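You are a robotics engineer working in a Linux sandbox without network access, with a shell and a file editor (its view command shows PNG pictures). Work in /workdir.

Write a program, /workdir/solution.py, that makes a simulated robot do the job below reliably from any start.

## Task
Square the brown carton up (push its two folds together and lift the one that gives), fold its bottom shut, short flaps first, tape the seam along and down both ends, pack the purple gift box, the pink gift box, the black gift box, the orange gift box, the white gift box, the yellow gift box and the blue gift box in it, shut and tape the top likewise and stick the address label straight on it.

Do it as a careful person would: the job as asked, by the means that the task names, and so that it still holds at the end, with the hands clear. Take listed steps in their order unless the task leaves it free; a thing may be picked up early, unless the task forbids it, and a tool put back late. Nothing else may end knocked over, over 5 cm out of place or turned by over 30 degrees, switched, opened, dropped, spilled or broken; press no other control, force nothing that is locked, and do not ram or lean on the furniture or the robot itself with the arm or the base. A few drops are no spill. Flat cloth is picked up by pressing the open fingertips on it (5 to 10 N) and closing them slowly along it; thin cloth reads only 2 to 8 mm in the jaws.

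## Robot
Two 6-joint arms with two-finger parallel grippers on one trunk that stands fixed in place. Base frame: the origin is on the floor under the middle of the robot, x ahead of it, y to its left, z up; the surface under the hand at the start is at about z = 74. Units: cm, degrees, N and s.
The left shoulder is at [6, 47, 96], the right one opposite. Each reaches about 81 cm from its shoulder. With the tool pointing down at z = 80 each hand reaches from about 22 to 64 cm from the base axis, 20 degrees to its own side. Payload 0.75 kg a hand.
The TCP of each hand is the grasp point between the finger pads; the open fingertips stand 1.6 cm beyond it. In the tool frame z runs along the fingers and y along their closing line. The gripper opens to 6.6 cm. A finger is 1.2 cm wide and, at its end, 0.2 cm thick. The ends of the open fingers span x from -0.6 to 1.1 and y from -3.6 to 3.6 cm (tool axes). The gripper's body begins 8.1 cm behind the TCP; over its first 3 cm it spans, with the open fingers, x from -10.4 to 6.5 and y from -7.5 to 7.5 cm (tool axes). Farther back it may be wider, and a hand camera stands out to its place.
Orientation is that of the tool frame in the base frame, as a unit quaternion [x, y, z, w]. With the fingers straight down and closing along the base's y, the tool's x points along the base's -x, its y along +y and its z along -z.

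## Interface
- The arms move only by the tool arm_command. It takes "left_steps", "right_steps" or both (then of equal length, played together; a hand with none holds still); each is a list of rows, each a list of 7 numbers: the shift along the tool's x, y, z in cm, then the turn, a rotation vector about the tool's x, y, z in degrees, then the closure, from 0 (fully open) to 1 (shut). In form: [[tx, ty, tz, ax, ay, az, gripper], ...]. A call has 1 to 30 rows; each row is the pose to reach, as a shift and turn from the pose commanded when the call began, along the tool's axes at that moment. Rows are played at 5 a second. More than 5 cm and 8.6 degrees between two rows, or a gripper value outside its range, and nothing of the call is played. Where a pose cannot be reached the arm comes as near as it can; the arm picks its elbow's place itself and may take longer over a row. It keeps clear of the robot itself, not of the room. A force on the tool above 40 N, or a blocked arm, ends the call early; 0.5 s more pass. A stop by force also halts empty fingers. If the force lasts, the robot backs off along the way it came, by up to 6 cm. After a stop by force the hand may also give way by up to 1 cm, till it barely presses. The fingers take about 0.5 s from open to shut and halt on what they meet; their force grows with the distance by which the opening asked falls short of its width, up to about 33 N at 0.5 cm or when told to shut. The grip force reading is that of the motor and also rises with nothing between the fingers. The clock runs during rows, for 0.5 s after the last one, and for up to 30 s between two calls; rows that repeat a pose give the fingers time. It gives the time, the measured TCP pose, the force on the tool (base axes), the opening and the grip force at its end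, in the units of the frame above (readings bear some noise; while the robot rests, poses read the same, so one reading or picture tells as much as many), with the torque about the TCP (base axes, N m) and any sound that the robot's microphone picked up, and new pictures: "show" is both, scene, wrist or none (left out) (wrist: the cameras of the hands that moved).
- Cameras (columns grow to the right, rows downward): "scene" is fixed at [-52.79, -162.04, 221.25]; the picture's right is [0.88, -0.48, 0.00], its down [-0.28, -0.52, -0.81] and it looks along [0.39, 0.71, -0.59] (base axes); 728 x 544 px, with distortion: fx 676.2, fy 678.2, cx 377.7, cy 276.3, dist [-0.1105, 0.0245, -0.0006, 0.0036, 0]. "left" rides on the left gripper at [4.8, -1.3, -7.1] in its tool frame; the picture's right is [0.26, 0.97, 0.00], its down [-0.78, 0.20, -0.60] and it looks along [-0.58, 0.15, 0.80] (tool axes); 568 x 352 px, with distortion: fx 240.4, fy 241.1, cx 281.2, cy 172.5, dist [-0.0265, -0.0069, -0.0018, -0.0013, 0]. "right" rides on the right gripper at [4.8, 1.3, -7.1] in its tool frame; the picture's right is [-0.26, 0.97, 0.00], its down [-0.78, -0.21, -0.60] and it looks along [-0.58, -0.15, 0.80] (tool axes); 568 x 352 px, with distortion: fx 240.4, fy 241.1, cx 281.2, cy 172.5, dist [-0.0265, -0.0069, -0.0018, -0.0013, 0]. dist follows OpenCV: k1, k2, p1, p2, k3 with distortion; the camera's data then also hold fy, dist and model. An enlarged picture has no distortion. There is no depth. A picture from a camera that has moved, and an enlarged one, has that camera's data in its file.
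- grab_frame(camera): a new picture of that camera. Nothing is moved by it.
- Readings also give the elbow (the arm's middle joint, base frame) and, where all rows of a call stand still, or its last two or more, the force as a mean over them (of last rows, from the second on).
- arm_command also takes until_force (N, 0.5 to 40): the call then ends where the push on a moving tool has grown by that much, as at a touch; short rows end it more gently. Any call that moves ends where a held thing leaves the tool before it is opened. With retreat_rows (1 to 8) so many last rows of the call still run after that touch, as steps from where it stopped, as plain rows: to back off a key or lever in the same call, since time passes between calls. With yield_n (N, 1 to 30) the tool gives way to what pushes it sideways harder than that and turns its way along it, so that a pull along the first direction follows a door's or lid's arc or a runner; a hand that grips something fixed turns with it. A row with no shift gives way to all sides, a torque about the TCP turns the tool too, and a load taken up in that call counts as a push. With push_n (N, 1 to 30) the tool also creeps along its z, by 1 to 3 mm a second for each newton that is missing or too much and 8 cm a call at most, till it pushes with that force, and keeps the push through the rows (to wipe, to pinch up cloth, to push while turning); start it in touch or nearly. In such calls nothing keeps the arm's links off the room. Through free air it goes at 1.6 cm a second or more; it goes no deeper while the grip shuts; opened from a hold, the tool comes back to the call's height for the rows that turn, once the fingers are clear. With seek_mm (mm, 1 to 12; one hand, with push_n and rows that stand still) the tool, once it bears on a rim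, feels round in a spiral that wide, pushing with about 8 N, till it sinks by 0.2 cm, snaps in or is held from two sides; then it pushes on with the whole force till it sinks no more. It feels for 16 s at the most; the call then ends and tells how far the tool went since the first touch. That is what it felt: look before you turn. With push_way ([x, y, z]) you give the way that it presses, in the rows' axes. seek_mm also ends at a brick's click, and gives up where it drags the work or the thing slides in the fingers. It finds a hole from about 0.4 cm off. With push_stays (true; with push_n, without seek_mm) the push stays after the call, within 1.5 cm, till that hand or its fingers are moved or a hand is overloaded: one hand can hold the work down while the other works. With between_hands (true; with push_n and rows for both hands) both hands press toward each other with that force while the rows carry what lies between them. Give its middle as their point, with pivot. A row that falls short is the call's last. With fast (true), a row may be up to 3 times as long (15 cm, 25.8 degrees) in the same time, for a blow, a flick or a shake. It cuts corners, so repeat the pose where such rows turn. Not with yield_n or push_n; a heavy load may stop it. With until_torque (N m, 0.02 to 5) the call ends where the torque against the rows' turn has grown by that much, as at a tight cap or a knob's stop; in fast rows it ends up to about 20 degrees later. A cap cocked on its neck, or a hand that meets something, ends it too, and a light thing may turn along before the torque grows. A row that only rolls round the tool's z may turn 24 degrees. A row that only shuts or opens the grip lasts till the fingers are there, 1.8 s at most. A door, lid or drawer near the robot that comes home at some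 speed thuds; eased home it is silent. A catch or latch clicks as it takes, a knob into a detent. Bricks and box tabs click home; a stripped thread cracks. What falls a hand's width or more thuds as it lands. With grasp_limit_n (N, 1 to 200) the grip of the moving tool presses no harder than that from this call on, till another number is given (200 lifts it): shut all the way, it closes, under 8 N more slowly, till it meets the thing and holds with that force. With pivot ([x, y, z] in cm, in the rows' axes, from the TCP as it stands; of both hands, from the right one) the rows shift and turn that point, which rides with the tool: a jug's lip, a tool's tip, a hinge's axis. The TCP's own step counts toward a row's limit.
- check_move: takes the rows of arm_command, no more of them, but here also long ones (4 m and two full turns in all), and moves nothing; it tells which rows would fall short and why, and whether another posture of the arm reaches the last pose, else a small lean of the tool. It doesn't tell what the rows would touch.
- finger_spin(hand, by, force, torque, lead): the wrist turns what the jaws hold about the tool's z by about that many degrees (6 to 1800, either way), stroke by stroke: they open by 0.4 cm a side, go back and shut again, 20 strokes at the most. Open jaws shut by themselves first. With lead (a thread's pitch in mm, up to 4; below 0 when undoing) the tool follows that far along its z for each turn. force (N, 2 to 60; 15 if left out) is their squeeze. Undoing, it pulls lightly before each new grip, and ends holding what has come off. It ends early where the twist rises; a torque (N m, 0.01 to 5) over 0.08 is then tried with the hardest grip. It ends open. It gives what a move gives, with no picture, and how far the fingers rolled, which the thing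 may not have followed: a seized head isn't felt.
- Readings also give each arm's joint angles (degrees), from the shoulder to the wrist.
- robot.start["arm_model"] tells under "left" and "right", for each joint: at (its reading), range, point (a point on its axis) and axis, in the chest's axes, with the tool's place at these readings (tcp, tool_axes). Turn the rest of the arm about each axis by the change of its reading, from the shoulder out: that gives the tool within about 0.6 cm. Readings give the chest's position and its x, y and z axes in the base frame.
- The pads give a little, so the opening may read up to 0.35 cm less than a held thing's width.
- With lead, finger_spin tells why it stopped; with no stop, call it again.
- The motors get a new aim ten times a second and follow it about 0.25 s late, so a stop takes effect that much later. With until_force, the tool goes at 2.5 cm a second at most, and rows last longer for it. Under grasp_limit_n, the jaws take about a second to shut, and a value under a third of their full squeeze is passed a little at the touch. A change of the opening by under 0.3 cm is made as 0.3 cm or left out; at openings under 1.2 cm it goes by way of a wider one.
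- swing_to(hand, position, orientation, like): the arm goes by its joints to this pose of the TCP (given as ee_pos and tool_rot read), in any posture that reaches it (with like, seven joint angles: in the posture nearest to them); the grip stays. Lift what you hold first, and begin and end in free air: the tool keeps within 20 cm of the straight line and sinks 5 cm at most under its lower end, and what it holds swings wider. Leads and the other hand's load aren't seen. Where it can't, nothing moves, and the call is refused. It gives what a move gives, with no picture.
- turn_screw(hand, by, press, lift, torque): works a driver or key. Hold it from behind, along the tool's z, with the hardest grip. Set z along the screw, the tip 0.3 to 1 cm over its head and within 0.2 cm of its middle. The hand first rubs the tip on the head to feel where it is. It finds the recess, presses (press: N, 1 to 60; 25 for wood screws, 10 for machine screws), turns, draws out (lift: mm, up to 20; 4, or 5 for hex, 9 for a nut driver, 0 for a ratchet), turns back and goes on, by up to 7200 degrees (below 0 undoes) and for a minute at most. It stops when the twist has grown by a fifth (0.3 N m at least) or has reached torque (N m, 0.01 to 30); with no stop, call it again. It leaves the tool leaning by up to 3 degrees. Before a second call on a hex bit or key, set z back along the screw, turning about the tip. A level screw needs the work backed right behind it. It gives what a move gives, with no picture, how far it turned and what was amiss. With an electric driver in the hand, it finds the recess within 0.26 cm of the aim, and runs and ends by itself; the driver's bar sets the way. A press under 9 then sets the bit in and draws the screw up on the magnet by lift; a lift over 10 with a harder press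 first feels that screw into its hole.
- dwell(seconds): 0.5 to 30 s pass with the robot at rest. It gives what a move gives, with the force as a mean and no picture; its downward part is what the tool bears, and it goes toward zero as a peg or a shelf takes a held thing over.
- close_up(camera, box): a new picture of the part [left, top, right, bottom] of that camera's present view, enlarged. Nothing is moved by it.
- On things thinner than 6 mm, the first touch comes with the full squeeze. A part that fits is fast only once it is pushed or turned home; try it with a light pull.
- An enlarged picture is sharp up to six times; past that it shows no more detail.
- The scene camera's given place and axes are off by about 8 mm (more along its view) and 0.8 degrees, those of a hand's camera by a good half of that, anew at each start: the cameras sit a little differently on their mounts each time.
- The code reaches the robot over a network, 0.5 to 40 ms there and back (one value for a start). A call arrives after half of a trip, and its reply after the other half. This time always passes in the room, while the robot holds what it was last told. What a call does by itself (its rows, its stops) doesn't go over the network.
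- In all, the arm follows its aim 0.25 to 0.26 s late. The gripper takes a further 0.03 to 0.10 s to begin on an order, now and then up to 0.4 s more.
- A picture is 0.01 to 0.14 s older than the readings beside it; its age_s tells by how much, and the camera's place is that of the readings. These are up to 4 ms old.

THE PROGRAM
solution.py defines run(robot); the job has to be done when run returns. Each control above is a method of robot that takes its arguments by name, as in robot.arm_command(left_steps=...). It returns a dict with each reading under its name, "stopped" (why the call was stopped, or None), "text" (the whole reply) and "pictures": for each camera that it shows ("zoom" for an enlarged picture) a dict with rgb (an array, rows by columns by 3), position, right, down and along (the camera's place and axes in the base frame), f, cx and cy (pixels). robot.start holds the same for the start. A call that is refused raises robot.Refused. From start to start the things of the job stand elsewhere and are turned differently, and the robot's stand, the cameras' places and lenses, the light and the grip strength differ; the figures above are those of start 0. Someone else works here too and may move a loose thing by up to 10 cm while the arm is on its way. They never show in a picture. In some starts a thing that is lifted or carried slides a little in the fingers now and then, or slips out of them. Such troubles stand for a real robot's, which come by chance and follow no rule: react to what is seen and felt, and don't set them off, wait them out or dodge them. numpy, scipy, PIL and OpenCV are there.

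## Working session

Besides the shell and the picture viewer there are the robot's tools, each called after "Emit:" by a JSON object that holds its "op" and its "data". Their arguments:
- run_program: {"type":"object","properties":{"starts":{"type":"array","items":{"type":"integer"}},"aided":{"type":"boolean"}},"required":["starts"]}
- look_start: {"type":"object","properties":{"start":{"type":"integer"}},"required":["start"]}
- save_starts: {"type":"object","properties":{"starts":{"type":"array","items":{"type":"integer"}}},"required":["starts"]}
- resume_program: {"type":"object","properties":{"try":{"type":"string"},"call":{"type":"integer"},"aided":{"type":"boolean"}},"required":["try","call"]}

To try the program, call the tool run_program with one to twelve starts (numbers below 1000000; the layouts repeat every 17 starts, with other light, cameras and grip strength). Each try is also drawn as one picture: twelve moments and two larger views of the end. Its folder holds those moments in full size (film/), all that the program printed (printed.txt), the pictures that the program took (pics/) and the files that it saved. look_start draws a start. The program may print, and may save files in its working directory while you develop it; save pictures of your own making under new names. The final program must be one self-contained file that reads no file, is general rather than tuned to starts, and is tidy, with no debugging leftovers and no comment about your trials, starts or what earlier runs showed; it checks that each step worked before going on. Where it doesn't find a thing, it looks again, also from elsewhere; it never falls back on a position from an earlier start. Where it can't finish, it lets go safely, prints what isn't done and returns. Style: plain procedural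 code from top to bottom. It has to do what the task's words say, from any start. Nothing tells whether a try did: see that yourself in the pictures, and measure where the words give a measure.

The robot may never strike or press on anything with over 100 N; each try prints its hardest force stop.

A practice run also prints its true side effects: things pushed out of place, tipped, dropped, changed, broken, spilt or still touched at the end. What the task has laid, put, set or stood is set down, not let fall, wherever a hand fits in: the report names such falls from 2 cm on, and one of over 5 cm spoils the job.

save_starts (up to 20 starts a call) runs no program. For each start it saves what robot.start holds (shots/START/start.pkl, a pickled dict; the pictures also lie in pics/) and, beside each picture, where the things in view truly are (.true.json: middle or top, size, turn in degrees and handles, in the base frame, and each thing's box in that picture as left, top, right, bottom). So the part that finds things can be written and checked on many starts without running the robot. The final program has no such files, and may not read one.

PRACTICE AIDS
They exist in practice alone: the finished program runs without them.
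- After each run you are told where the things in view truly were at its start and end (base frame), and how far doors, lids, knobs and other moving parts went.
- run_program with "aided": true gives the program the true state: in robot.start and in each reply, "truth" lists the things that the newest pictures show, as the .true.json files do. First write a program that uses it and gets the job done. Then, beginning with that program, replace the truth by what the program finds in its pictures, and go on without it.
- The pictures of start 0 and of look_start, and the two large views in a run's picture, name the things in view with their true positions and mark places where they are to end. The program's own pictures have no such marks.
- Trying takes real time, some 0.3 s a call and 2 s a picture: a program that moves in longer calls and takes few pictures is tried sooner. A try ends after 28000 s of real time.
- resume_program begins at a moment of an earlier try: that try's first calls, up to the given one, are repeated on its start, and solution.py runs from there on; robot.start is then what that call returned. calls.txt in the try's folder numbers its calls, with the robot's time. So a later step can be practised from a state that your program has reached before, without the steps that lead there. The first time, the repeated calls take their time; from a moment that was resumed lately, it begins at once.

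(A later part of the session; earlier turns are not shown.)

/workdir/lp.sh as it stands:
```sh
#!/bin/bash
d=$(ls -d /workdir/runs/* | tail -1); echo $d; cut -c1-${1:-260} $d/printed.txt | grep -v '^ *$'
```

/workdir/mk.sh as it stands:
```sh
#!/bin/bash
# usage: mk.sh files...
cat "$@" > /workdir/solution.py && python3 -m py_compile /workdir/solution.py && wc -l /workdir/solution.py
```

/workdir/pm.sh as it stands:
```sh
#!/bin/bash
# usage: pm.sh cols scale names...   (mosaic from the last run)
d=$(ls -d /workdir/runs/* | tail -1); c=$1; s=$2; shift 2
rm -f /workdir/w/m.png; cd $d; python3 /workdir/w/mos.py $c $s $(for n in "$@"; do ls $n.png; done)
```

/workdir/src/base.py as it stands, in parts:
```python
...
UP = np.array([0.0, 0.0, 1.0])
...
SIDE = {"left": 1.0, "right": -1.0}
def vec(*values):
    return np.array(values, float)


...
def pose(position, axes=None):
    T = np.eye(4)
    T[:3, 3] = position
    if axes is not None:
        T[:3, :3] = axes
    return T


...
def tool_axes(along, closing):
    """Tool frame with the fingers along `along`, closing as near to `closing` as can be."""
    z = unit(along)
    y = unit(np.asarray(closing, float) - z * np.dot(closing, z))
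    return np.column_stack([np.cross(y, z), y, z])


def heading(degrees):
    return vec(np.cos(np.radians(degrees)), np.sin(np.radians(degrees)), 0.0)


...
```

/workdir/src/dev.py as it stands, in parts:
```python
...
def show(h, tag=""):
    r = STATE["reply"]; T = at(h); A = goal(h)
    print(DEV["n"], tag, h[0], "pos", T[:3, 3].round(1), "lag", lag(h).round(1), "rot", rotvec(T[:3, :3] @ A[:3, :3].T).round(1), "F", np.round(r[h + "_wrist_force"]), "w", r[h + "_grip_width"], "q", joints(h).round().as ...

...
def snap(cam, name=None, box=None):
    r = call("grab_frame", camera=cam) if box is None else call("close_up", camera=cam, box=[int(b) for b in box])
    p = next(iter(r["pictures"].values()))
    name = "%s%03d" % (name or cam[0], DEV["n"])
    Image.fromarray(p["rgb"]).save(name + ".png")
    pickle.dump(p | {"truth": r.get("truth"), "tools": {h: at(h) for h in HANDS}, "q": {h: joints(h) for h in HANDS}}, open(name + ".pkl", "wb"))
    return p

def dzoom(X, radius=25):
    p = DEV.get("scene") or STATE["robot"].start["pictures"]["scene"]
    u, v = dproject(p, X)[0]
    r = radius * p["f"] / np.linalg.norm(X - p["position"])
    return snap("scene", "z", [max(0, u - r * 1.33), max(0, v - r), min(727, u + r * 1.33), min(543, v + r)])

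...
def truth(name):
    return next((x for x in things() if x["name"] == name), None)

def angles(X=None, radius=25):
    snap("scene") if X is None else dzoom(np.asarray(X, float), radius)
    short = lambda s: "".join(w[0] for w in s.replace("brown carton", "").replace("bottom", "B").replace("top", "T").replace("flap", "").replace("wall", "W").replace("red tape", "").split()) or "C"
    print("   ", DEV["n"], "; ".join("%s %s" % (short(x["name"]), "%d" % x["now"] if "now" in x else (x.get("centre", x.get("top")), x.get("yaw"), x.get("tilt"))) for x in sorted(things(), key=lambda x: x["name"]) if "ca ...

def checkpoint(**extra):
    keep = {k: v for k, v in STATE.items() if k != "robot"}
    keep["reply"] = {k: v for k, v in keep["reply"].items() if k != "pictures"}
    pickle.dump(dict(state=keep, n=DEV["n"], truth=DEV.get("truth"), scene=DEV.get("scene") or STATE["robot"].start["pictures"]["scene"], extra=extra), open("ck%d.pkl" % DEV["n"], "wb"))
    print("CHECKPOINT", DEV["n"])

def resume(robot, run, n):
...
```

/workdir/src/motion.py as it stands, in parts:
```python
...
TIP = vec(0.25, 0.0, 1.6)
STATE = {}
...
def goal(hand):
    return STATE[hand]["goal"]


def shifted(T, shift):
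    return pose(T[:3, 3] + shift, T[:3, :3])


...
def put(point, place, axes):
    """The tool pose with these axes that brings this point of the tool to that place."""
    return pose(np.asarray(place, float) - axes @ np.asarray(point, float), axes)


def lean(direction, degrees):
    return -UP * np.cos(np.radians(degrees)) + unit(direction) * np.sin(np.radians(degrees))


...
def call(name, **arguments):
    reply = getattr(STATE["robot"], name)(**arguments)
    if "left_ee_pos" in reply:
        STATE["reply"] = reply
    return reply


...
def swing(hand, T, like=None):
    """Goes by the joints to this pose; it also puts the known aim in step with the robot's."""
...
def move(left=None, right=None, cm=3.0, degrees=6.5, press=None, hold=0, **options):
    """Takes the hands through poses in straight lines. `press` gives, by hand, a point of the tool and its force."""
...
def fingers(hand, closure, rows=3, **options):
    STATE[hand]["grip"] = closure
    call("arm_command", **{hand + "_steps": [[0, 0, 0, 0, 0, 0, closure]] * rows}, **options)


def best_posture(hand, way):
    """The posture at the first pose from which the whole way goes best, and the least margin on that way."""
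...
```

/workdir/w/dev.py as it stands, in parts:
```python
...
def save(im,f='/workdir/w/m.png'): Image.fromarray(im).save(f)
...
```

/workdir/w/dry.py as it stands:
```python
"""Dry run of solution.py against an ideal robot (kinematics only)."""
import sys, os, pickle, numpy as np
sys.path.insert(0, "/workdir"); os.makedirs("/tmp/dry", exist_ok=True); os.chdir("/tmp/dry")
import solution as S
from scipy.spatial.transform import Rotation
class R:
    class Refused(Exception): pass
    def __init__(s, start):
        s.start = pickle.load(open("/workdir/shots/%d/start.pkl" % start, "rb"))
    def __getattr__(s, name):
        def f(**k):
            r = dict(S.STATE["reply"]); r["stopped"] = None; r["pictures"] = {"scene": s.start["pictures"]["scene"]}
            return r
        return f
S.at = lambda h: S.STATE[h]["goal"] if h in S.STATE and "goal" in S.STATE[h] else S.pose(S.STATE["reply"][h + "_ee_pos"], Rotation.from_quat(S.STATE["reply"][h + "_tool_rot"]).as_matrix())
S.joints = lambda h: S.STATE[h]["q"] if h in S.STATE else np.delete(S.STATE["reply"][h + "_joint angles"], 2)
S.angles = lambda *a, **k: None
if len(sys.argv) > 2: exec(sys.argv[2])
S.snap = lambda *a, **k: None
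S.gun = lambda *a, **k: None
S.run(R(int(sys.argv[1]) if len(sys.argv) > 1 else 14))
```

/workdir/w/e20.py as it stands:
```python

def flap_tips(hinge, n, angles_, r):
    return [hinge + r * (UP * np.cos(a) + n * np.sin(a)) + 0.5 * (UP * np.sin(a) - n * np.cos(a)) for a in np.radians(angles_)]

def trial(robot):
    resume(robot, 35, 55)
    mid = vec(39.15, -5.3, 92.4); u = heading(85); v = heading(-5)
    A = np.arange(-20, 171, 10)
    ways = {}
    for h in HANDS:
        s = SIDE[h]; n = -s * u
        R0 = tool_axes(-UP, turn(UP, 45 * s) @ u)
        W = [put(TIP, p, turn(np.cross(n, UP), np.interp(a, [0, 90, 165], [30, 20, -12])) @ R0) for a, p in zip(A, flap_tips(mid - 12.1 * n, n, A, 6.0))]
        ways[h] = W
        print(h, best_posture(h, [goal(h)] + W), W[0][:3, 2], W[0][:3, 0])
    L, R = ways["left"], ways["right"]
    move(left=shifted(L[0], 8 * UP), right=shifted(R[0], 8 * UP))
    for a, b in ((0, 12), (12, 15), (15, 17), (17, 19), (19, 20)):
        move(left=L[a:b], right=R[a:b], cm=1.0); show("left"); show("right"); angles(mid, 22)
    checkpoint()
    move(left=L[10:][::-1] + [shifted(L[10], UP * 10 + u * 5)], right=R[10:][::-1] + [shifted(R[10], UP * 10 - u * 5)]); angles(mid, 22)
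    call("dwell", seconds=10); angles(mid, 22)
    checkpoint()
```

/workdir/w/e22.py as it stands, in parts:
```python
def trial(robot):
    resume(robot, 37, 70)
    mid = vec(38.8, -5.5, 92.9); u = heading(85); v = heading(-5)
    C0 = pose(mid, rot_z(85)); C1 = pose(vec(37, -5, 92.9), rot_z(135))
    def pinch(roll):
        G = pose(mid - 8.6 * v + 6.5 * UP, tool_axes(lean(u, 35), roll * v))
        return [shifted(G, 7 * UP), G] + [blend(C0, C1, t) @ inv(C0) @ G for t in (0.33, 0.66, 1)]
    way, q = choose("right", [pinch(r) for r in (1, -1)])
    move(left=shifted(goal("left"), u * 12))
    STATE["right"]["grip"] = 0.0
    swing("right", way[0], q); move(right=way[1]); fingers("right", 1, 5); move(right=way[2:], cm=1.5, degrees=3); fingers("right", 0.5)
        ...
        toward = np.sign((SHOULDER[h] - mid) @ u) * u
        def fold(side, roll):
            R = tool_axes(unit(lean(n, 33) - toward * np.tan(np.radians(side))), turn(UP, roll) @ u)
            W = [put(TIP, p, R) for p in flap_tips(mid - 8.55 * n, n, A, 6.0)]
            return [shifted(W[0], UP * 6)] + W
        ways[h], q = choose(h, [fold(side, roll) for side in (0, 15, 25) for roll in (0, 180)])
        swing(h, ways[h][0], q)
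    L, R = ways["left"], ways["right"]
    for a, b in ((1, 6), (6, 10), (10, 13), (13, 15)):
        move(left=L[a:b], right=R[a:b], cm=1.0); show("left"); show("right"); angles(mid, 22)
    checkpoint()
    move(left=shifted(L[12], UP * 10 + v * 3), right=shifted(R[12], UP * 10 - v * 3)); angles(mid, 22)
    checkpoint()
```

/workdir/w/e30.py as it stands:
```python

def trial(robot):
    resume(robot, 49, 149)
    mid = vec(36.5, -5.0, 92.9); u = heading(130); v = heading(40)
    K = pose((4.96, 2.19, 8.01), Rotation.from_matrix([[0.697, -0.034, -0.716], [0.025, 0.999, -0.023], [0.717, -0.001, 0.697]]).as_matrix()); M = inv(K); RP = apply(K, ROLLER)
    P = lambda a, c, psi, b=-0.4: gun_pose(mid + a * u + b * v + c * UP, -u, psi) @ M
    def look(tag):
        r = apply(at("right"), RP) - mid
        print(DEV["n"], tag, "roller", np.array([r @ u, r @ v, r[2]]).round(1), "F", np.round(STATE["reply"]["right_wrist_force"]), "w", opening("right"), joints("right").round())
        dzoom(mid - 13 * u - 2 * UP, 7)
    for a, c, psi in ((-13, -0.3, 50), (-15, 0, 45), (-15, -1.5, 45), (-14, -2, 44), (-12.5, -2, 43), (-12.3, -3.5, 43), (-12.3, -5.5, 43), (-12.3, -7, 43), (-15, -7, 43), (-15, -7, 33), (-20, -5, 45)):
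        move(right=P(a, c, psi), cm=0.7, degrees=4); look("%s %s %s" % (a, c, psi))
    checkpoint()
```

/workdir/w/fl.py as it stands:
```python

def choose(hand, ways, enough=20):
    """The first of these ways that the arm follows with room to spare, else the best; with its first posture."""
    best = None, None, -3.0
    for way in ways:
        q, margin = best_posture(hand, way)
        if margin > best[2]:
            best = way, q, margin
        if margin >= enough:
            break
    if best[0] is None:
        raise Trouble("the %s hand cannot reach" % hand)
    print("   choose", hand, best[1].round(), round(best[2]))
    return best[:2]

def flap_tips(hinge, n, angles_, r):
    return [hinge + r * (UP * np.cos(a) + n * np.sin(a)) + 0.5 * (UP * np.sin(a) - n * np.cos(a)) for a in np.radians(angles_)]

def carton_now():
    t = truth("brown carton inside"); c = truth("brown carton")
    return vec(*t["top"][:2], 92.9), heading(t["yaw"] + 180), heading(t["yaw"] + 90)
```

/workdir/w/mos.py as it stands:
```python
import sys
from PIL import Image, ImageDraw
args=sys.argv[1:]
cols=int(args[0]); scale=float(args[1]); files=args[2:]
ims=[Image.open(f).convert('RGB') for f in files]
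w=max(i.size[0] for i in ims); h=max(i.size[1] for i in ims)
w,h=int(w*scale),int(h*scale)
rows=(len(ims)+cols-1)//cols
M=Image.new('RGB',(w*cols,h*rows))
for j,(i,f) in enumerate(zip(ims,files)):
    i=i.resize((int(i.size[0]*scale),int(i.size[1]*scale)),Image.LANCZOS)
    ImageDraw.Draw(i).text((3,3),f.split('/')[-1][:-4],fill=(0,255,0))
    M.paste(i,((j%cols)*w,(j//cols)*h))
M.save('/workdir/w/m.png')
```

View /workdir/w/m.png

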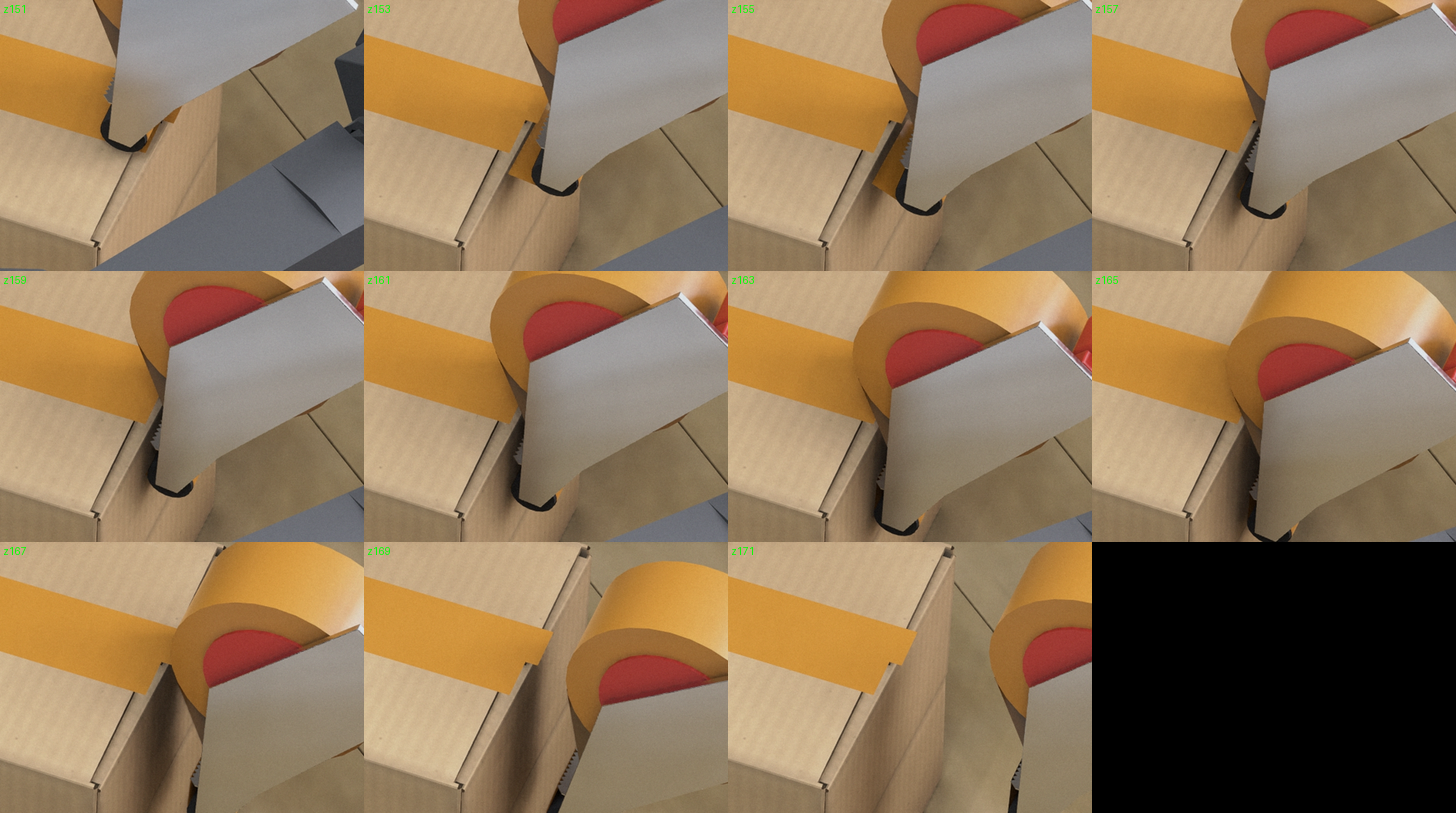

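```bash
cd /workdir && python3 - <<'EOF'
s=open('w/e30.py').read()
a=s.index('    for a, c, psi in')
s=s[:a]+'''    move(right=[P(-13, -0.3, 50), P(-15, 0, 40), P(-15, -1.5, 30), P(-12.5, -1.5, 25)], cm=0.7, degrees=4)
    for a, c, psi in ((-11, -1.5, 25), (-10, -1.5, 25), (-10, -3, 25), (-10, -4.5, 25), (-10, -6, 25), (-15, -6, 25), (-20, -5, 45)):
        move(right=P(a, c, psi), cm=0.7, degrees=4); look("%s %s %s" % (a, c, psi))
    checkpoint()
    move(left=shifted(goal("left"), 10 * UP))
    for R in (tool_axes(lean(-u, 50), -v), tool_axes(lean(-u, 50), v)):
        T = pose(mid + 24 * u + 6 * UP, R); q, m = best_posture("left", [T]); print(q, m)
        if m > 0: break
    STATE["left"]["grip"] = 0.0
    swing("left", T, q); fingers("left", 0); snap("left")
'''
open('w/e30.py','w').write(s)
EOF
./mk.sh src/base.py src/motion.py src/dev.py w/fl.py w/gun.py w/e30.py && python3 w/dry.py 14 'S.dzoom=lambda *a,**k:None' 2>&1 | cut -c1-200 | tail -4
```

```text
447 /workdir/solution.py
158 -20 -5 45 roller [-20.   -0.4  -5. ] F [-5. -1.  0.] w 2.19 [ -3.  23.  76.  61.  76. -39.]
CHECKPOINT 158
[  76.57  -18.22  137.38  -56.43   24.28 -108.24] 40.615156444945654
                                                                                                                                                                                                        
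```

Emit:
{"op": "resume_program", "data": {"try": "049_start14", "call": 149, "aided": true}}

```text
start 14: the program ran to its end; ended at 227 s after 20 calls; force stops 0; side effects: order gun is still touched; picture: runs/054_start14/film.png
truly, at the start (base frame, cm): brown carton middle [45.9, 2.7, 74.2], turned -89.0 degrees; purple gift box middle [57.8, 40.5, 75.9], turned -136.0 degrees; brown carton inside top [41.4, 2.6, 82.8], turned -89.0 degrees; pink gift box middle [43.4, 30.6, 75.9], turned -79.0 degrees; black gift box middle [35.3, 38.9, 75.9], turned 1.0 degrees; orange gift box middle [43.5, 44.0, 75.9], turned 94.0 degrees; white gift box middle [33.1, -46.1, 75.9], turned 173.0 degrees; yellow gift box middle [46.2, -47.7, 75.9], turned 86.0 degrees; blue gift box middle [57.9, -45.5, 75.9], turned 121.0 degrees; address label middle [62.5, 25.3, 81.5], turned -79.0 degrees; brown carton left bottom flap middle [36.9, 6.1, 74.9], turned to 0.0 degrees (shut 90.0, open 0.0); brown carton back bottom flap middle [36.8, -14.4, 75.2], turned to 0.0 degrees (shut 90.0, open 0.0); brown carton left wall middle [45.9, 6.2, 74.9], turned to 2.0 degrees (shut 90.0, open 0.0); brown carton right bottom flap middle [37.2, -17.9, 74.5], turned to -0.0 degrees (shut 90.0, open 0.0); brown carton front bottom flap middle [36.5, 2.5, 74.2], turned to 0.0 degrees (shut 90.0, open 0.0); brown carton back wall middle [46.2, -14.3, 75.2], turned to 178.0 degrees (shut 90.0, open 0.0)
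truly, at the end (base frame, cm): brown carton middle [29.9, -10.4, 87.6], turned -51.0 degrees; purple gift box middle [57.8, 40.5, 75.9], turned -136.0 degrees; brown carton inside top [36.6, -4.9, 92.1], turned -51.0 degrees; pink gift box middle [43.4, 30.6, 75.9], turned -79.0 degrees; black gift box middle [35.3, 38.9, 75.9], turned 1.0 degrees; orange gift box middle [43.5, 44.0, 75.9], turned 94.0 degrees; white gift box middle [33.1, -46.1, 75.9], turned 173.0 degrees; yellow gift box middle [46.2, -47.7, 75.9], turned 86.0 degrees; blue gift box middle [57.6, -46.4, 75.9], turned 121.0 degrees; address label middle [62.5, 25.3, 81.5], turned -79.0 degrees; red tape gun middle [54.0, -25.5, 100.7], turned 127.0 degrees; brown carton left wall middle [29.1, 4.3, 87.6], turned to 87.7 degrees (shut 90.0, open 0.0); brown carton left bottom flap middle [31.7, 0.8, 92.3], turned to 90.0 degrees (shut 90.0, open 0.0); brown carton left top flap middle [29.1, 4.3, 78.7], turned to -0.0 degrees (shut 90.0, open 0.0); brown carton front bottom flap middle [33.2, -7.7, 92.7], turned to 90.2 degrees (shut 90.0, open 0.0); brown carton back bottom flap middle [40.4, -2.7, 92.7], turned to 90.3 degrees (shut 90.0, open 0.0)
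truly, parts that move: brown carton left bottom flap turns from 90 (shut) to 0 (open) degrees: 0 at the start, 0 to 90 on the way, 90 at the end; brown carton back bottom flap turns from 90 (shut) to 0 (open) degrees: 0 at the start, 0 to 90.3 on the way, 90.3 at the end; brown carton left wall turns from 90 (shut) to 0 (open) degrees: 2 at the start, 2 to 87.7 on the way, 87.7 at the end; brown carton right bottom flap turns from 90 (shut) to 0 (open) degrees: -0 at the start, -0 to 90 on the way, 90 at the end; brown carton front bottom flap turns from 90 (shut) to 0 (open) degrees: 0 at the start, 0 to 90.3 on the way, 90.2 at the end; brown carton back wall turns from 90 (shut) to 0 (open) degrees: 178 at the start, 92.3 to 178 on the way, 92.3 at the end; brown carton right wall turns from 90 (shut) to 0 (open) degrees: 87.7 at the start, 87.7 to 87.7 on the way, 87.7 at the end; brown carton left top flap turns from 90 (shut) to 0 (open) degrees: -0 at the start, -0 to -0 on the way, -0 at the end
152 -11 -1.5 25 roller [-12.1   0.   -1.5] F [12. -5. -4.] w 2.38 [ -4.  26.  85.  75.  80. -40.]
154 -10 -1.5 25 roller [-11.4   0.1  -1.7] F [12. -6. -4.] w 2.46 [ -3.  24.  87.  76.  79. -41.]
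156 -10 -3 25 roller [-11.3   0.2  -3. ] F [ 4. -5. -1.] w 2.48 [ -3.  25.  88.  76.  78. -43.]
158 -10 -4.5 25 roller [-11.3   0.2  -4.5] F [ 4. -5. -1.] w 2.48 [ -3.  26.  89.  77.  78. -46.]
160 -10 -6 25 roller [-11.2   0.2  -6. ] F [ 5. -5. -1.] w 2.48 [ -3.  27.  90.  77.  77. -48.]
162 -15 -6 25 roller [-14.8   0.1  -5.4] F [-8.  2. -4.] w 2.35 [ -6.  34.  80.  75.  82. -43.]
164 -20 -5 45 roller [-19.7   0.2  -4.6] F [ 4. -1. -7.] w 2.32 [ -3.  23.  76.  62.  76. -40.]
CHECKPOINT 165
[  76.57  -18.22  137.38  -56.43   24.28 -108.24] 40.615156444945654
```

```bash
cd /workdir && ./pm.sh 4 0.5 'z*' 'l*[0-9]'
```

```text
(no output)
```

View /workdir/w/m.png

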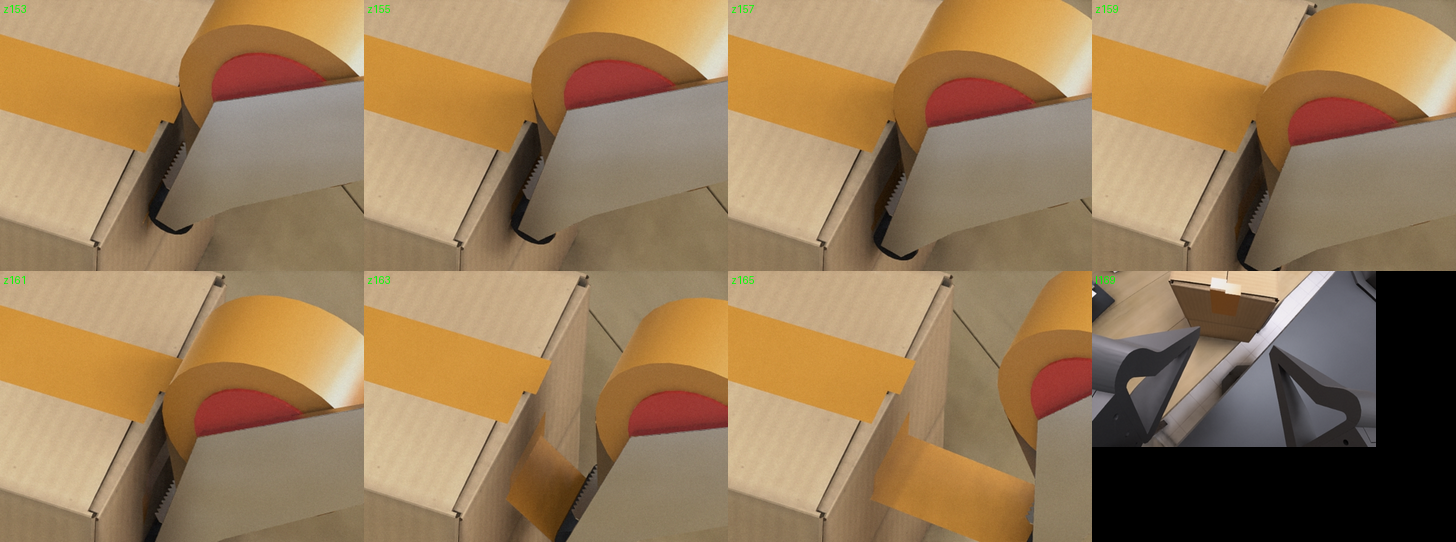

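```bash
cd /workdir && python3 - <<'EOF'
from PIL import Image
import glob
d='runs/054_start14/'
W=Image.new('RGB',(1500,560))
W.paste(Image.open(d+'z165.png'),(0,0))
W.paste(Image.open(glob.glob(d+'l1*.png')[0]).crop((150,0,400,180)).resize((750,540),Image.LANCZOS),(740,0))
W.save('w/m.png')
EOF
```

```text
(no output)
```

View /workdir/w/m.png

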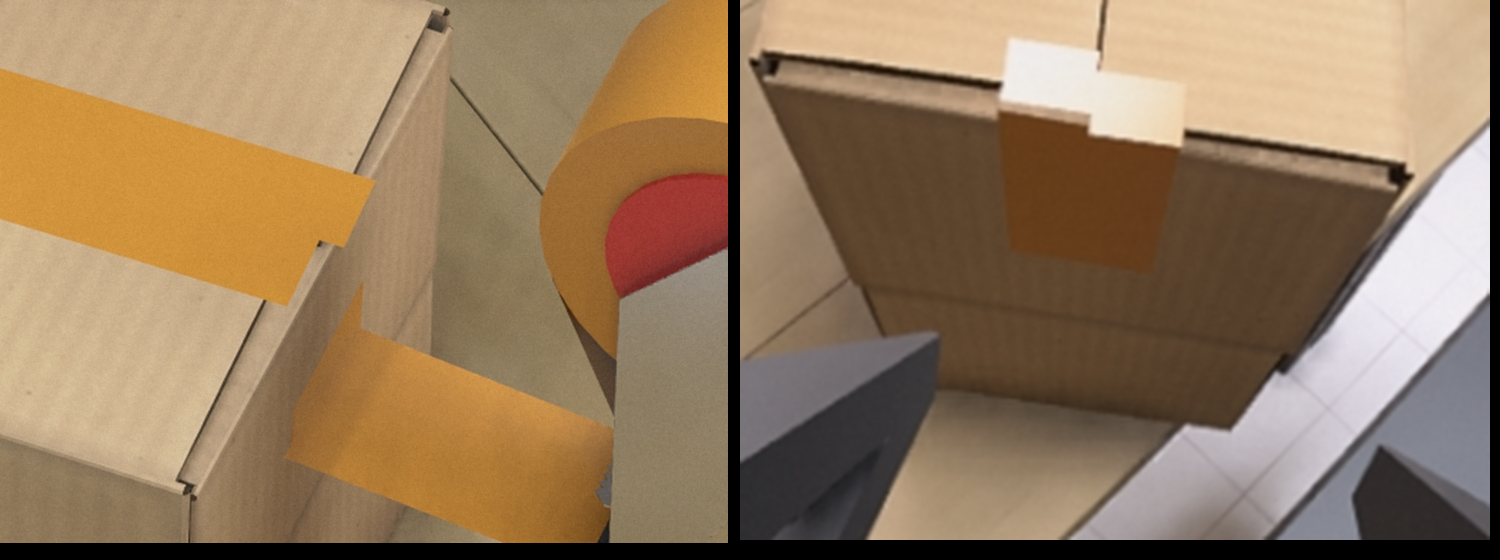

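```bash
cd /workdir && python3 - <<'EOF'
s=open('w/e30.py').read()
a=s.index('    move(right=[P(-13, -0.3, 50)')
s=s[:a].replace("49, 149","54, 165").replace("dzoom(mid - 13 * u - 2 * UP, 7)","dzoom(mid - 15 * u - 3 * UP, 9)")+'''    for part in (((-15, -0.5, 25), (-10.5, -0.5, 25), (-10.5, -5, 25), (-15.5, -5, 25)), ((-15.5, -5, 60),), ((-15, -8, 60),), ((-12.5, -8, 60),), ((-17, -6, 45),), ((-20, -5, 45),), ((-22, -5, 45),), ((-24, -5, 45),), ((-26, -5, 45),)):
        move(right=[P(*p) for p in part], cm=0.7, degrees=4); look(str(part[-1]))
    checkpoint()
'''
open('w/e31.py','w').write(s)
EOF
./mk.sh src/base.py src/motion.py src/dev.py w/fl.py w/gun.py w/e31.py && python3 w/dry.py 14 'S.dzoom=lambda *a,**k:None' 2>&1 | cut -c1-200 | tail -3
```

```text
440 /workdir/solution.py
174 (-26, -5, 45) roller [-26.   -0.4  -5. ] F [ 4. -1. -7.] w 2.32 [ -8.  32.  61.  60.  83. -36.]
CHECKPOINT 174
                                                                                                                                                                                                        
```

Emit:
{"op": "resume_program", "data": {"try": "054_start14", "call": 165, "aided": true}}

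```text
start 14: the program ran to its end; ended at 244 s after 18 calls; force stops 0; side effects: order carton back bottom is still touched; order gun is still touched; picture: runs/055_start14/film.png
truly, at the start (base frame, cm): brown carton middle [45.9, 2.7, 74.2], turned -89.0 degrees; purple gift box middle [57.8, 40.5, 75.9], turned -136.0 degrees; brown carton inside top [41.4, 2.6, 82.8], turned -89.0 degrees; pink gift box middle [43.4, 30.6, 75.9], turned -79.0 degrees; black gift box middle [35.3, 38.9, 75.9], turned 1.0 degrees; orange gift box middle [43.5, 44.0, 75.9], turned 94.0 degrees; white gift box middle [33.1, -46.1, 75.9], turned 173.0 degrees; yellow gift box middle [46.2, -47.7, 75.9], turned 86.0 degrees; blue gift box middle [57.9, -45.5, 75.9], turned 121.0 degrees; address label middle [62.5, 25.3, 81.5], turned -79.0 degrees; brown carton left bottom flap middle [36.9, 6.1, 74.9], turned to 0.0 degrees (shut 90.0, open 0.0); brown carton back bottom flap middle [36.8, -14.4, 75.2], turned to 0.0 degrees (shut 90.0, open 0.0); brown carton left wall middle [45.9, 6.2, 74.9], turned to 2.0 degrees (shut 90.0, open 0.0); brown carton right bottom flap middle [37.2, -17.9, 74.5], turned to -0.0 degrees (shut 90.0, open 0.0); brown carton front bottom flap middle [36.5, 2.5, 74.2], turned to 0.0 degrees (shut 90.0, open 0.0); brown carton back wall middle [46.2, -14.3, 75.2], turned to 178.0 degrees (shut 90.0, open 0.0)
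truly, at the end (base frame, cm): brown carton middle [29.1, -9.0, 87.6], turned -52.0 degrees; purple gift box middle [57.8, 40.5, 75.9], turned -136.0 degrees; brown carton inside top [36.0, -3.7, 92.1], turned -52.0 degrees; pink gift box middle [43.4, 30.6, 75.9], turned -79.0 degrees; black gift box middle [35.3, 38.9, 75.9], turned 1.0 degrees; orange gift box middle [43.5, 44.0, 75.9], turned 94.0 degrees; white gift box middle [33.1, -46.1, 75.9], turned 173.0 degrees; yellow gift box middle [46.2, -47.7, 75.9], turned 86.0 degrees; blue gift box middle [57.6, -46.4, 75.9], turned 121.0 degrees; address label middle [62.5, 25.3, 81.5], turned -79.0 degrees; brown carton back bottom flap middle [39.8, -1.6, 92.7], turned to 90.3 degrees (shut 90.0, open 0.0); brown carton back wall middle [43.2, 1.1, 87.6], turned to 92.3 degrees (shut 90.0, open 0.0); brown carton right bottom flap middle [41.1, -10.1, 92.3], turned to 90.0 degrees (shut 90.0, open 0.0); brown carton front bottom flap middle [32.5, -6.4, 92.7], turned to 90.2 degrees (shut 90.0, open 0.0); brown carton left bottom flap middle [31.2, 2.2, 92.3], turned to 90.0 degrees (shut 90.0, open 0.0); red tape gun middle [57.5, -30.2, 100.7], turned 129.0 degrees
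truly, parts that move: brown carton left bottom flap turns from 90 (shut) to 0 (open) degrees: 0 at the start, 0 to 90 on the way, 90 at the end; brown carton back bottom flap turns from 90 (shut) to 0 (open) degrees: 0 at the start, 0 to 90.3 on the way, 90.3 at the end; brown carton left wall turns from 90 (shut) to 0 (open) degrees: 2 at the start, 2 to 2 on the way, 2 at the end; brown carton right bottom flap turns from 90 (shut) to 0 (open) degrees: -0 at the start, -0 to 90 on the way, 90 at the end; brown carton front bottom flap turns from 90 (shut) to 0 (open) degrees: 0 at the start, 0 to 90.3 on the way, 90.2 at the end; brown carton back wall turns from 90 (shut) to 0 (open) degrees: 178 at the start, 92.3 to 178 on the way, 92.3 at the end; brown carton right wall turns from 90 (shut) to 0 (open) degrees: 87.7 at the start, 87.7 to 87.7 on the way, 87.7 at the end
166 (-15.5, -5, 25) roller [-15.4   0.1  -4.4] F [-8.  2. -4.] w 2.32 [ -6.  34.  78.  75.  83. -41.]
168 (-15.5, -5, 60) roller [-15.1   0.1  -4.7] F [ 8.  1. -2.] w 2.27 [ 10.   7.  89.  50.  60. -35.]
170 (-15, -8, 60) roller [-15.6   0.4  -7.4] F [ 4. -3.  2.] w 2.24 [ 11.   7.  94.  52.  56. -40.]
172 (-12.5, -8, 60) roller [-13.9   0.5  -7. ] F [10. -5.  1.] w 2.3 [ 13.   4.  97.  52.  53. -39.]
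174 (-17, -6, 45) roller [-16.8  -0.1  -5.7] F [-7. -0. -5.] w 2.27 [ -0.  19.  84.  62.  72. -42.]
176 (-20, -5, 45) roller [-19.7   0.1  -4.5] F [-8.  1. -6.] w 2.27 [ -3.  23.  76.  62.  76. -40.]
178 (-22, -5, 45) roller [-21.7   0.2  -4.5] F [-8.  1. -6.] w 2.27 [ -5.  26.  72.  61.  78. -39.]
180 (-24, -5, 45) roller [-23.6   0.1  -4.5] F [-9.  2. -6.] w 2.27 [ -6.  29.  67.  61.  81. -38.]
182 (-26, -5, 45) roller [-25.7   0.1  -4.4] F [-11.   2.  -6.] w 2.27 [ -8.  32.  60.  61.  84. -36.]
CHECKPOINT 183
```

```bash
cd /workdir && ./pm.sh 3 0.55 'z*'
```

```text
(no output)
```

View /workdir/w/m.png

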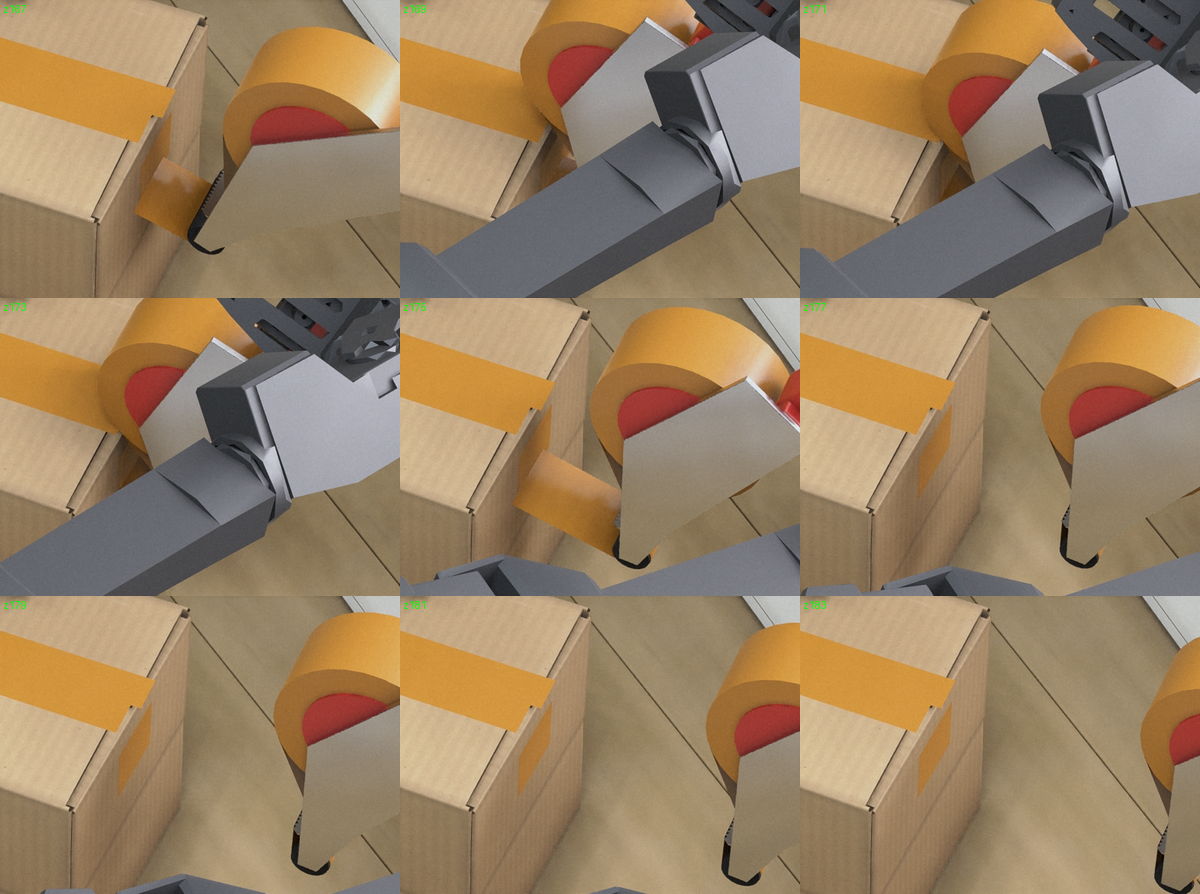

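```bash
cd /workdir
cat > w/e32.py <<'EOF'

def trial(robot):
    resume(robot, 42, 89)
    mid = vec(37.1, -5.3, 92.9); u = heading(131); v = heading(41)
    L, R = goal("left"), goal("right")
    def off():
        move(left=shifted(L, UP * 11 + v * 4), right=shifted(R, UP * 11 - v * 4)); angles(mid, 22)
    def on():
        W = {}
        for h, T in (("left", L), ("right", R)):
            n = -SIDE[h] * v
            W[h] = [put(TIP, p, T[:3, :3]) for p in flap_tips(mid - 8.55 * n, n, np.arange(30, 111, 10), 6.0)]
        move(left=W["left"], right=W["right"], cm=1)
    for k in range(4): call("dwell", seconds=30)
    off()
    for k in range(3):
        on(); off()
EOF
./mk.sh src/base.py src/motion.py src/dev.py w/fl.py w/gun.py w/e32.py
```

```text
444 /workdir/solution.py
```

Emit:
{"op": "resume_program", "data": {"try": "042_start14", "call": 89, "aided": true}}

```text
start 14: the program ran to its end; ended at 279 s after 15 calls; force stops 0; side effects: none; picture: runs/056_start14/film.png
truly, at the start (base frame, cm): brown carton middle [45.9, 2.7, 74.2], turned -89.0 degrees; purple gift box middle [57.8, 40.5, 75.9], turned -136.0 degrees; brown carton inside top [41.4, 2.6, 82.8], turned -89.0 degrees; pink gift box middle [43.4, 30.6, 75.9], turned -79.0 degrees; black gift box middle [35.3, 38.9, 75.9], turned 1.0 degrees; orange gift box middle [43.5, 44.0, 75.9], turned 94.0 degrees; white gift box middle [33.1, -46.1, 75.9], turned 173.0 degrees; yellow gift box middle [46.2, -47.7, 75.9], turned 86.0 degrees; blue gift box middle [57.9, -45.5, 75.9], turned 121.0 degrees; address label middle [62.5, 25.3, 81.5], turned -79.0 degrees; brown carton left bottom flap middle [36.9, 6.1, 74.9], turned to 0.0 degrees (shut 90.0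, open 0.0); brown carton back bottom flap middle [36.8, -14.4, 75.2], turned to 0.0 degrees (shut 90.0, open 0.0); brown carton left wall middle [45.9, 6.2, 74.9], turned to 2.0 degrees (shut 90.0, open 0.0); brown carton right bottom flap middle [37.2, -17.9, 74.5], turned to -0.0 degrees (shut 90.0, open 0.0); brown carton front bottom flap middle [36.5, 2.5, 74.2], turned to 0.0 degrees (shut 90.0, open 0.0); brown carton back wall middle [46.2, -14.3, 75.2], turned to 178.0 degrees (shut 90.0, open 0.0)
truly, at the end (base frame, cm): brown carton middle [30.2, -11.1, 87.6], turned -49.0 degrees; purple gift box middle [57.8, 40.5, 75.9], turned -136.0 degrees; pink gift box middle [43.4, 30.6, 75.9], turned -79.0 degrees; black gift box middle [35.3, 38.9, 75.9], turned 1.0 degrees; orange gift box middle [43.5, 44.0, 75.9], turned 94.0 degrees; white gift box middle [33.1, -46.1, 75.9], turned 173.0 degrees; yellow gift box middle [46.2, -47.7, 75.9], turned 86.0 degrees; blue gift box middle [57.8, -46.2, 75.9], turned 118.0 degrees; address label middle [62.5, 25.3, 81.5], turned -79.0 degrees; brown carton back bottom flap middle [40.6, -1.9, 95.3], turned to 53.4 degrees (shut 90.0, open 0.0); brown carton front bottom flap middle [32.8, -8.8, 95.3], turned to 53.4 degrees (shut 90.0, open 0.0); brown carton left bottom flap middle [31.5, 0.6, 92.4], turned to 89.1 degrees (shut 90.0, open 0.0); brown carton back wall middle [43.2, 0.4, 87.6], turned to 90.0 degrees (shut 90.0, open 0.0); brown carton right bottom flap middle [41.9, -11.2, 92.5], turned to 87.6 degrees (shut 90.0, open 0.0); brown carton left wall middle [28.7, 3.8, 87.6], turned to 90.0 degrees (shut 90.0, open 0.0); brown carton right wall middle [44.7, -14.5, 87.6], turned to 90.0 degrees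 (shut 90.0, open 0.0)
truly, parts that move: brown carton left bottom flap turns from 90 (shut) to 0 (open) degrees: 0 at the start, 0 to 164.7 on the way, 89.1 at the end; brown carton back bottom flap turns from 90 (shut) to 0 (open) degrees: 0 at the start, -2.8 to 90.3 on the way, 53.4 at the end; brown carton left wall turns from 90 (shut) to 0 (open) degrees: 2 at the start, 2 to 135 on the way, 90 at the end; brown carton right bottom flap turns from 90 (shut) to 0 (open) degrees: -0 at the start, -0.5 to 161.8 on the way, 87.6 at the end; brown carton front bottom flap turns from 90 (shut) to 0 (open) degrees: 0 at the start, -1.5 to 90.3 on the way, 53.4 at the end; brown carton back wall turns from 90 (shut) to 0 (open) degrees: 178 at the start, 45 to 178 on the way, 90 at the end; brown carton left top flap turns from 90 (shut) to 0 (open) degrees: 0 at the start, 0 to 0 on the way, -0 at the end; brown carton front top flap turns from 90 (shut) to 0 (open) degrees: 0 at the start, 0 to 1.3 on the way, 1 at the end
    95 C ([30.4, -10.8, 87.6], -49.0, 90); bB 53; bW 90; fB 53; lB 89; lW 89; rB 88; rW 89
    98 C ([30.3, -10.9, 87.6], -49.0, 90); bB 53; bW 90; fB 53; lB 89; lW 89; rB 87; rW 89
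    101 C ([30.2, -11.0, 87.6], -49.0, 90); bB 53; bW 90; fB 53; i ([36.7, -5.3, 92.1], -49.0, None); lB 89; lW 89; rB 87
    104 C ([30.2, -11.1, 87.6], -49.0, 90); bB 53; bW 90; fB 53; i ([36.7, -5.3, 92.1], -49.0, None); lB 89; lW 90; rB 87
```

```bash
cd /workdir && python3 - <<'EOF'
a=open('w/e20.py').read(); b=open('w/e22.py').read()
a=a[a.index('def trial'):a.index('    for a, b in ((0, 12)')]
a+='''    move(left=L[:16], right=R[:16], cm=1.0); show("left"); show("right"); angles(mid, 22)
    call("dwell", seconds=20)
    move(left=L[8:16][::-1] + [shifted(L[8], UP * 10 + u * 5)], right=R[8:16][::-1] + [shifted(R[8], UP * 10 - u * 5)]); angles(mid, 22)
'''
b=b[b.index('    mid = vec(38.8'):]
b=b.replace("((1, 6), (6, 10), (10, 13), (13, 15))","((1, 5), (5, 6), (6, 7), (7, 8), (8, 10), (10, 13))")
b=b[:b.rindex("    checkpoint()\n    move(left=shifted(L[12]")]
open('w/e33.py','w').write("\n"+a+b)
EOF
./mk.sh src/base.py src/motion.py src/dev.py w/fl.py w/gun.py w/e33.py
```

```text
470 /workdir/solution.py
```

Emit:
{"op": "resume_program", "data": {"try": "035_start14", "call": 55, "aided": true}}

```text
start 14: the program crashed; ended at 129 s after 16 calls; force stops 0; side effects: none; picture: runs/057_start14/film.png
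truly, at the start (base frame, cm): brown carton middle [45.9, 2.7, 74.2], turned -89.0 degrees; purple gift box middle [57.8, 40.5, 75.9], turned -136.0 degrees; brown carton inside top [41.4, 2.6, 82.8], turned -89.0 degrees; pink gift box middle [43.4, 30.6, 75.9], turned -79.0 degrees; black gift box middle [35.3, 38.9, 75.9], turned 1.0 degrees; orange gift box middle [43.5, 44.0, 75.9], turned 94.0 degrees; white gift box middle [33.1, -46.1, 75.9], turned 173.0 degrees; yellow gift box middle [46.2, -47.7, 75.9], turned 86.0 degrees; blue gift box middle [57.9, -45.5, 75.9], turned 121.0 degrees; address label middle [62.5, 25.3, 81.5], turned -79.0 degrees; brown carton left bottom flap middle [36.9, 6.1, 74.9], turned to 0.0 degrees (shut 90.0, open 0.0); brown carton back bottom flap middle [36.8, -14.4, 75.2], turned to 0.0 degrees (shut 90.0, open 0.0); brown carton left wall middle [45.9, 6.2, 74.9], turned to 2.0 degrees (shut 90.0, open 0.0); brown carton right bottom flap middle [37.2, -17.9, 74.5], turned to -0.0 degrees (shut 90.0, open 0.0); brown carton front bottom flap middle [36.5, 2.5, 74.2], turned to 0.0 degrees (shut 90.0, open 0.0); brown carton back wall middle [46.2, -14.3, 75.2], turned to 178.0 degrees (shut 90.0, open 0.0)
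truly, at the end (base frame, cm): brown carton middle [30.7, -10.7, 87.6], turned -48.0 degrees; purple gift box middle [57.8, 40.5, 75.9], turned -136.0 degrees; brown carton inside top [37.2, -5.0, 92.1], turned -48.0 degrees; pink gift box middle [43.4, 30.6, 75.9], turned -79.0 degrees; black gift box middle [35.3, 38.9, 75.9], turned 1.0 degrees; orange gift box middle [43.5, 44.0, 75.9], turned 94.0 degrees; white gift box middle [33.1, -46.1, 75.9], turned 173.0 degrees; yellow gift box middle [46.2, -47.7, 75.9], turned 86.0 degrees; blue gift box middle [57.8, -46.2, 75.9], turned 118.0 degrees; address label middle [62.5, 25.3, 81.5], turned -79.0 degrees; brown carton front bottom flap middle [30.7, -10.7, 97.0], turned to 0.3 degrees (shut 90.0, open 0.0); brown carton right bottom flap middle [42.8, -11.1, 93.5], turned to 74.0 degrees (shut 90.0, open 0.0); brown carton left bottom flap middle [32.0, 0.7, 93.3], turned to 76.3 degrees (shut 90.0, open 0.0); brown carton back bottom flap middle [44.2, 0.4, 97.0], turned to -1.5 degrees (shut 90.0, open 0.0); brown carton right wall middle [45.5, -14.3, 87.6], turned to 87.7 degrees (shut 90.0, open 0.0); brown carton left wall middle [29.3, 3.9, 87.6], turned to 87.7 degrees (shut 90.0, open 0.0)
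truly, parts that move: brown carton left bottom flap turns from 90 (shut) to 0 (open) degrees: 0 at the start, 0 to 125.8 on the way, 76.3 at the end; brown carton back bottom flap turns from 90 (shut) to 0 (open) degrees: 0 at the start, -2.8 to 0 on the way, -1.5 at the end; brown carton left wall turns from 90 (shut) to 0 (open) degrees: 2 at the start, 2 to 135 on the way, 87.7 at the end; brown carton right bottom flap turns from 90 (shut) to 0 (open) degrees: -0 at the start, -0.5 to 122.5 on the way, 74 at the end; brown carton front bottom flap turns from 90 (shut) to 0 (open) degrees: 0 at the start, -1.5 to 1.1 on the way, 0.3 at the end; brown carton back wall turns from 90 (shut) to 0 (open) degrees: 178 at the start, 45 to 178 on the way, 92.3 at the end; brown carton left top flap turns from 90 (shut) to 0 (open) degrees: 0 at the start, 0 to 0 on the way, -0 at the end; brown carton front top flap turns from 90 (shut) to 0 (open) degrees: 0 at the start, 0 to 0 on the way, 0 at the end
left (array([33.32, 16.47, 72.71, 30.66, 78.1 , 20.57]), np.float64(17.791399174056266)) [-0.04 -0.5  -0.87] [-0.76 -0.55  0.35]
right (array([ 25.16,  -6.29, 101.97,  29.08,  66.87,  27.39]), np.float64(34.50998438344598)) [ 0.04  0.5  -0.87] [-0.65  0.67  0.35]
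58  l pos [40.2  2.  91. ] lag [ 0.2 -0.1  0.5] rot [-0.9 -0.5  0.1] F [-6.  9.  2.] w 0.0 q [52 45 49  2 83 92]
58  r pos [ 38.8 -12.6  90.9] lag [0.1 0.2 0.4] rot [ 0.7 -0.6  0. ] F [-4. -3.  3.] w 0.0 q [46 25 84  2 68 95]
    59 C ([30.3, -4.4, 87.6], -95.0, 90); bB -1; bW 92; fB -1; lB 125; lW 87; rB 121; rW 87
    62 C ([30.3, -4.4, 87.6], -95.0, 90); bB -1; bW 92; fB -1; lB 76; lW 87; rB 74; rW 87
   choose right [ 53.   5.  90.  21.  56. 141.] 31
    71 C ([30.7, -10.7, 87.6], -48.0, 90); bB -1; bW 92; fB 0; lB 76; lW 87; rB 74; rW 87
Traceback (most recent call last):
  File "solution.py", line 379, in run
    trial(robot)
    ~~~~~^^^^^^^
  File "solution.py", line 455, in trial
    mid, u, v = carton_now()
                ~~~~~~~~~~^^
  File "solution.py", line 404, in carton_now
    return vec(*t["top"][:2], 92.9), heading(t["yaw"] + 180), heading(t["yaw"] + 90)
                ~^^^^^^^
TypeError: 'NoneType' object is not subscriptable
```

```bash
cd /workdir && ./lp.sh 190
```

```text
/workdir/runs/057_start14
left (array([33.32, 16.47, 72.71, 30.66, 78.1 , 20.57]), np.float64(17.791399174056266)) [-0.04 -0.5  -0.87] [-0.76 -0.55  0.35]
right (array([ 25.16,  -6.29, 101.97,  29.08,  66.87,  27.39]), np.float64(34.50998438344598)) [ 0.04  0.5  -0.87] [-0.65  0.67  0.35]
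58  l pos [40.2  2.  91. ] lag [ 0.2 -0.1  0.5] rot [-0.9 -0.5  0.1] F [-6.  9.  2.] w 0.0 q [52 45 49  2 83 92]
58  r pos [ 38.8 -12.6  90.9] lag [0.1 0.2 0.4] rot [ 0.7 -0.6  0. ] F [-4. -3.  3.] w 0.0 q [46 25 84  2 68 95]
    59 C ([30.3, -4.4, 87.6], -95.0, 90); bB -1; bW 92; fB -1; lB 125; lW 87; rB 121; rW 87
    62 C ([30.3, -4.4, 87.6], -95.0, 90); bB -1; bW 92; fB -1; lB 76; lW 87; rB 74; rW 87
   choose right [ 53.   5.  90.  21.  56. 141.] 31
    71 C ([30.7, -10.7, 87.6], -48.0, 90); bB -1; bW 92; fB 0; lB 76; lW 87; rB 74; rW 87
Traceback (most recent call last):
  File "solution.py", line 379, in run
    trial(robot)
    ~~~~~^^^^^^^
  File "solution.py", line 455, in trial
    mid, u, v = carton_now()
                ~~~~~~~~~~^^
  File "solution.py", line 404, in carton_now
    return vec(*t["top"][:2], 92.9), heading(t["yaw"] + 180), heading(t["yaw"] + 90)
                ~^^^^^^^
TypeError: 'NoneType' object is not subscriptable
```

```bash
cd /workdir && python3 - <<'EOF'
s=open('w/fl.py').read()
s=s[:s.index('def carton_now')]+'''def carton_now():
    c = truth("brown carton"); v = heading(c["yaw"] + 90)
    return vec(*c["centre"][:2], 92.9) + 8.6 * v, heading(c["yaw"] + 180), v
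'''
open('w/fl.py','w').write(s)
EOF
./mk.sh src/base.py src/motion.py src/dev.py w/fl.py w/gun.py w/e33.py
```

```text
470 /workdir/solution.py
```

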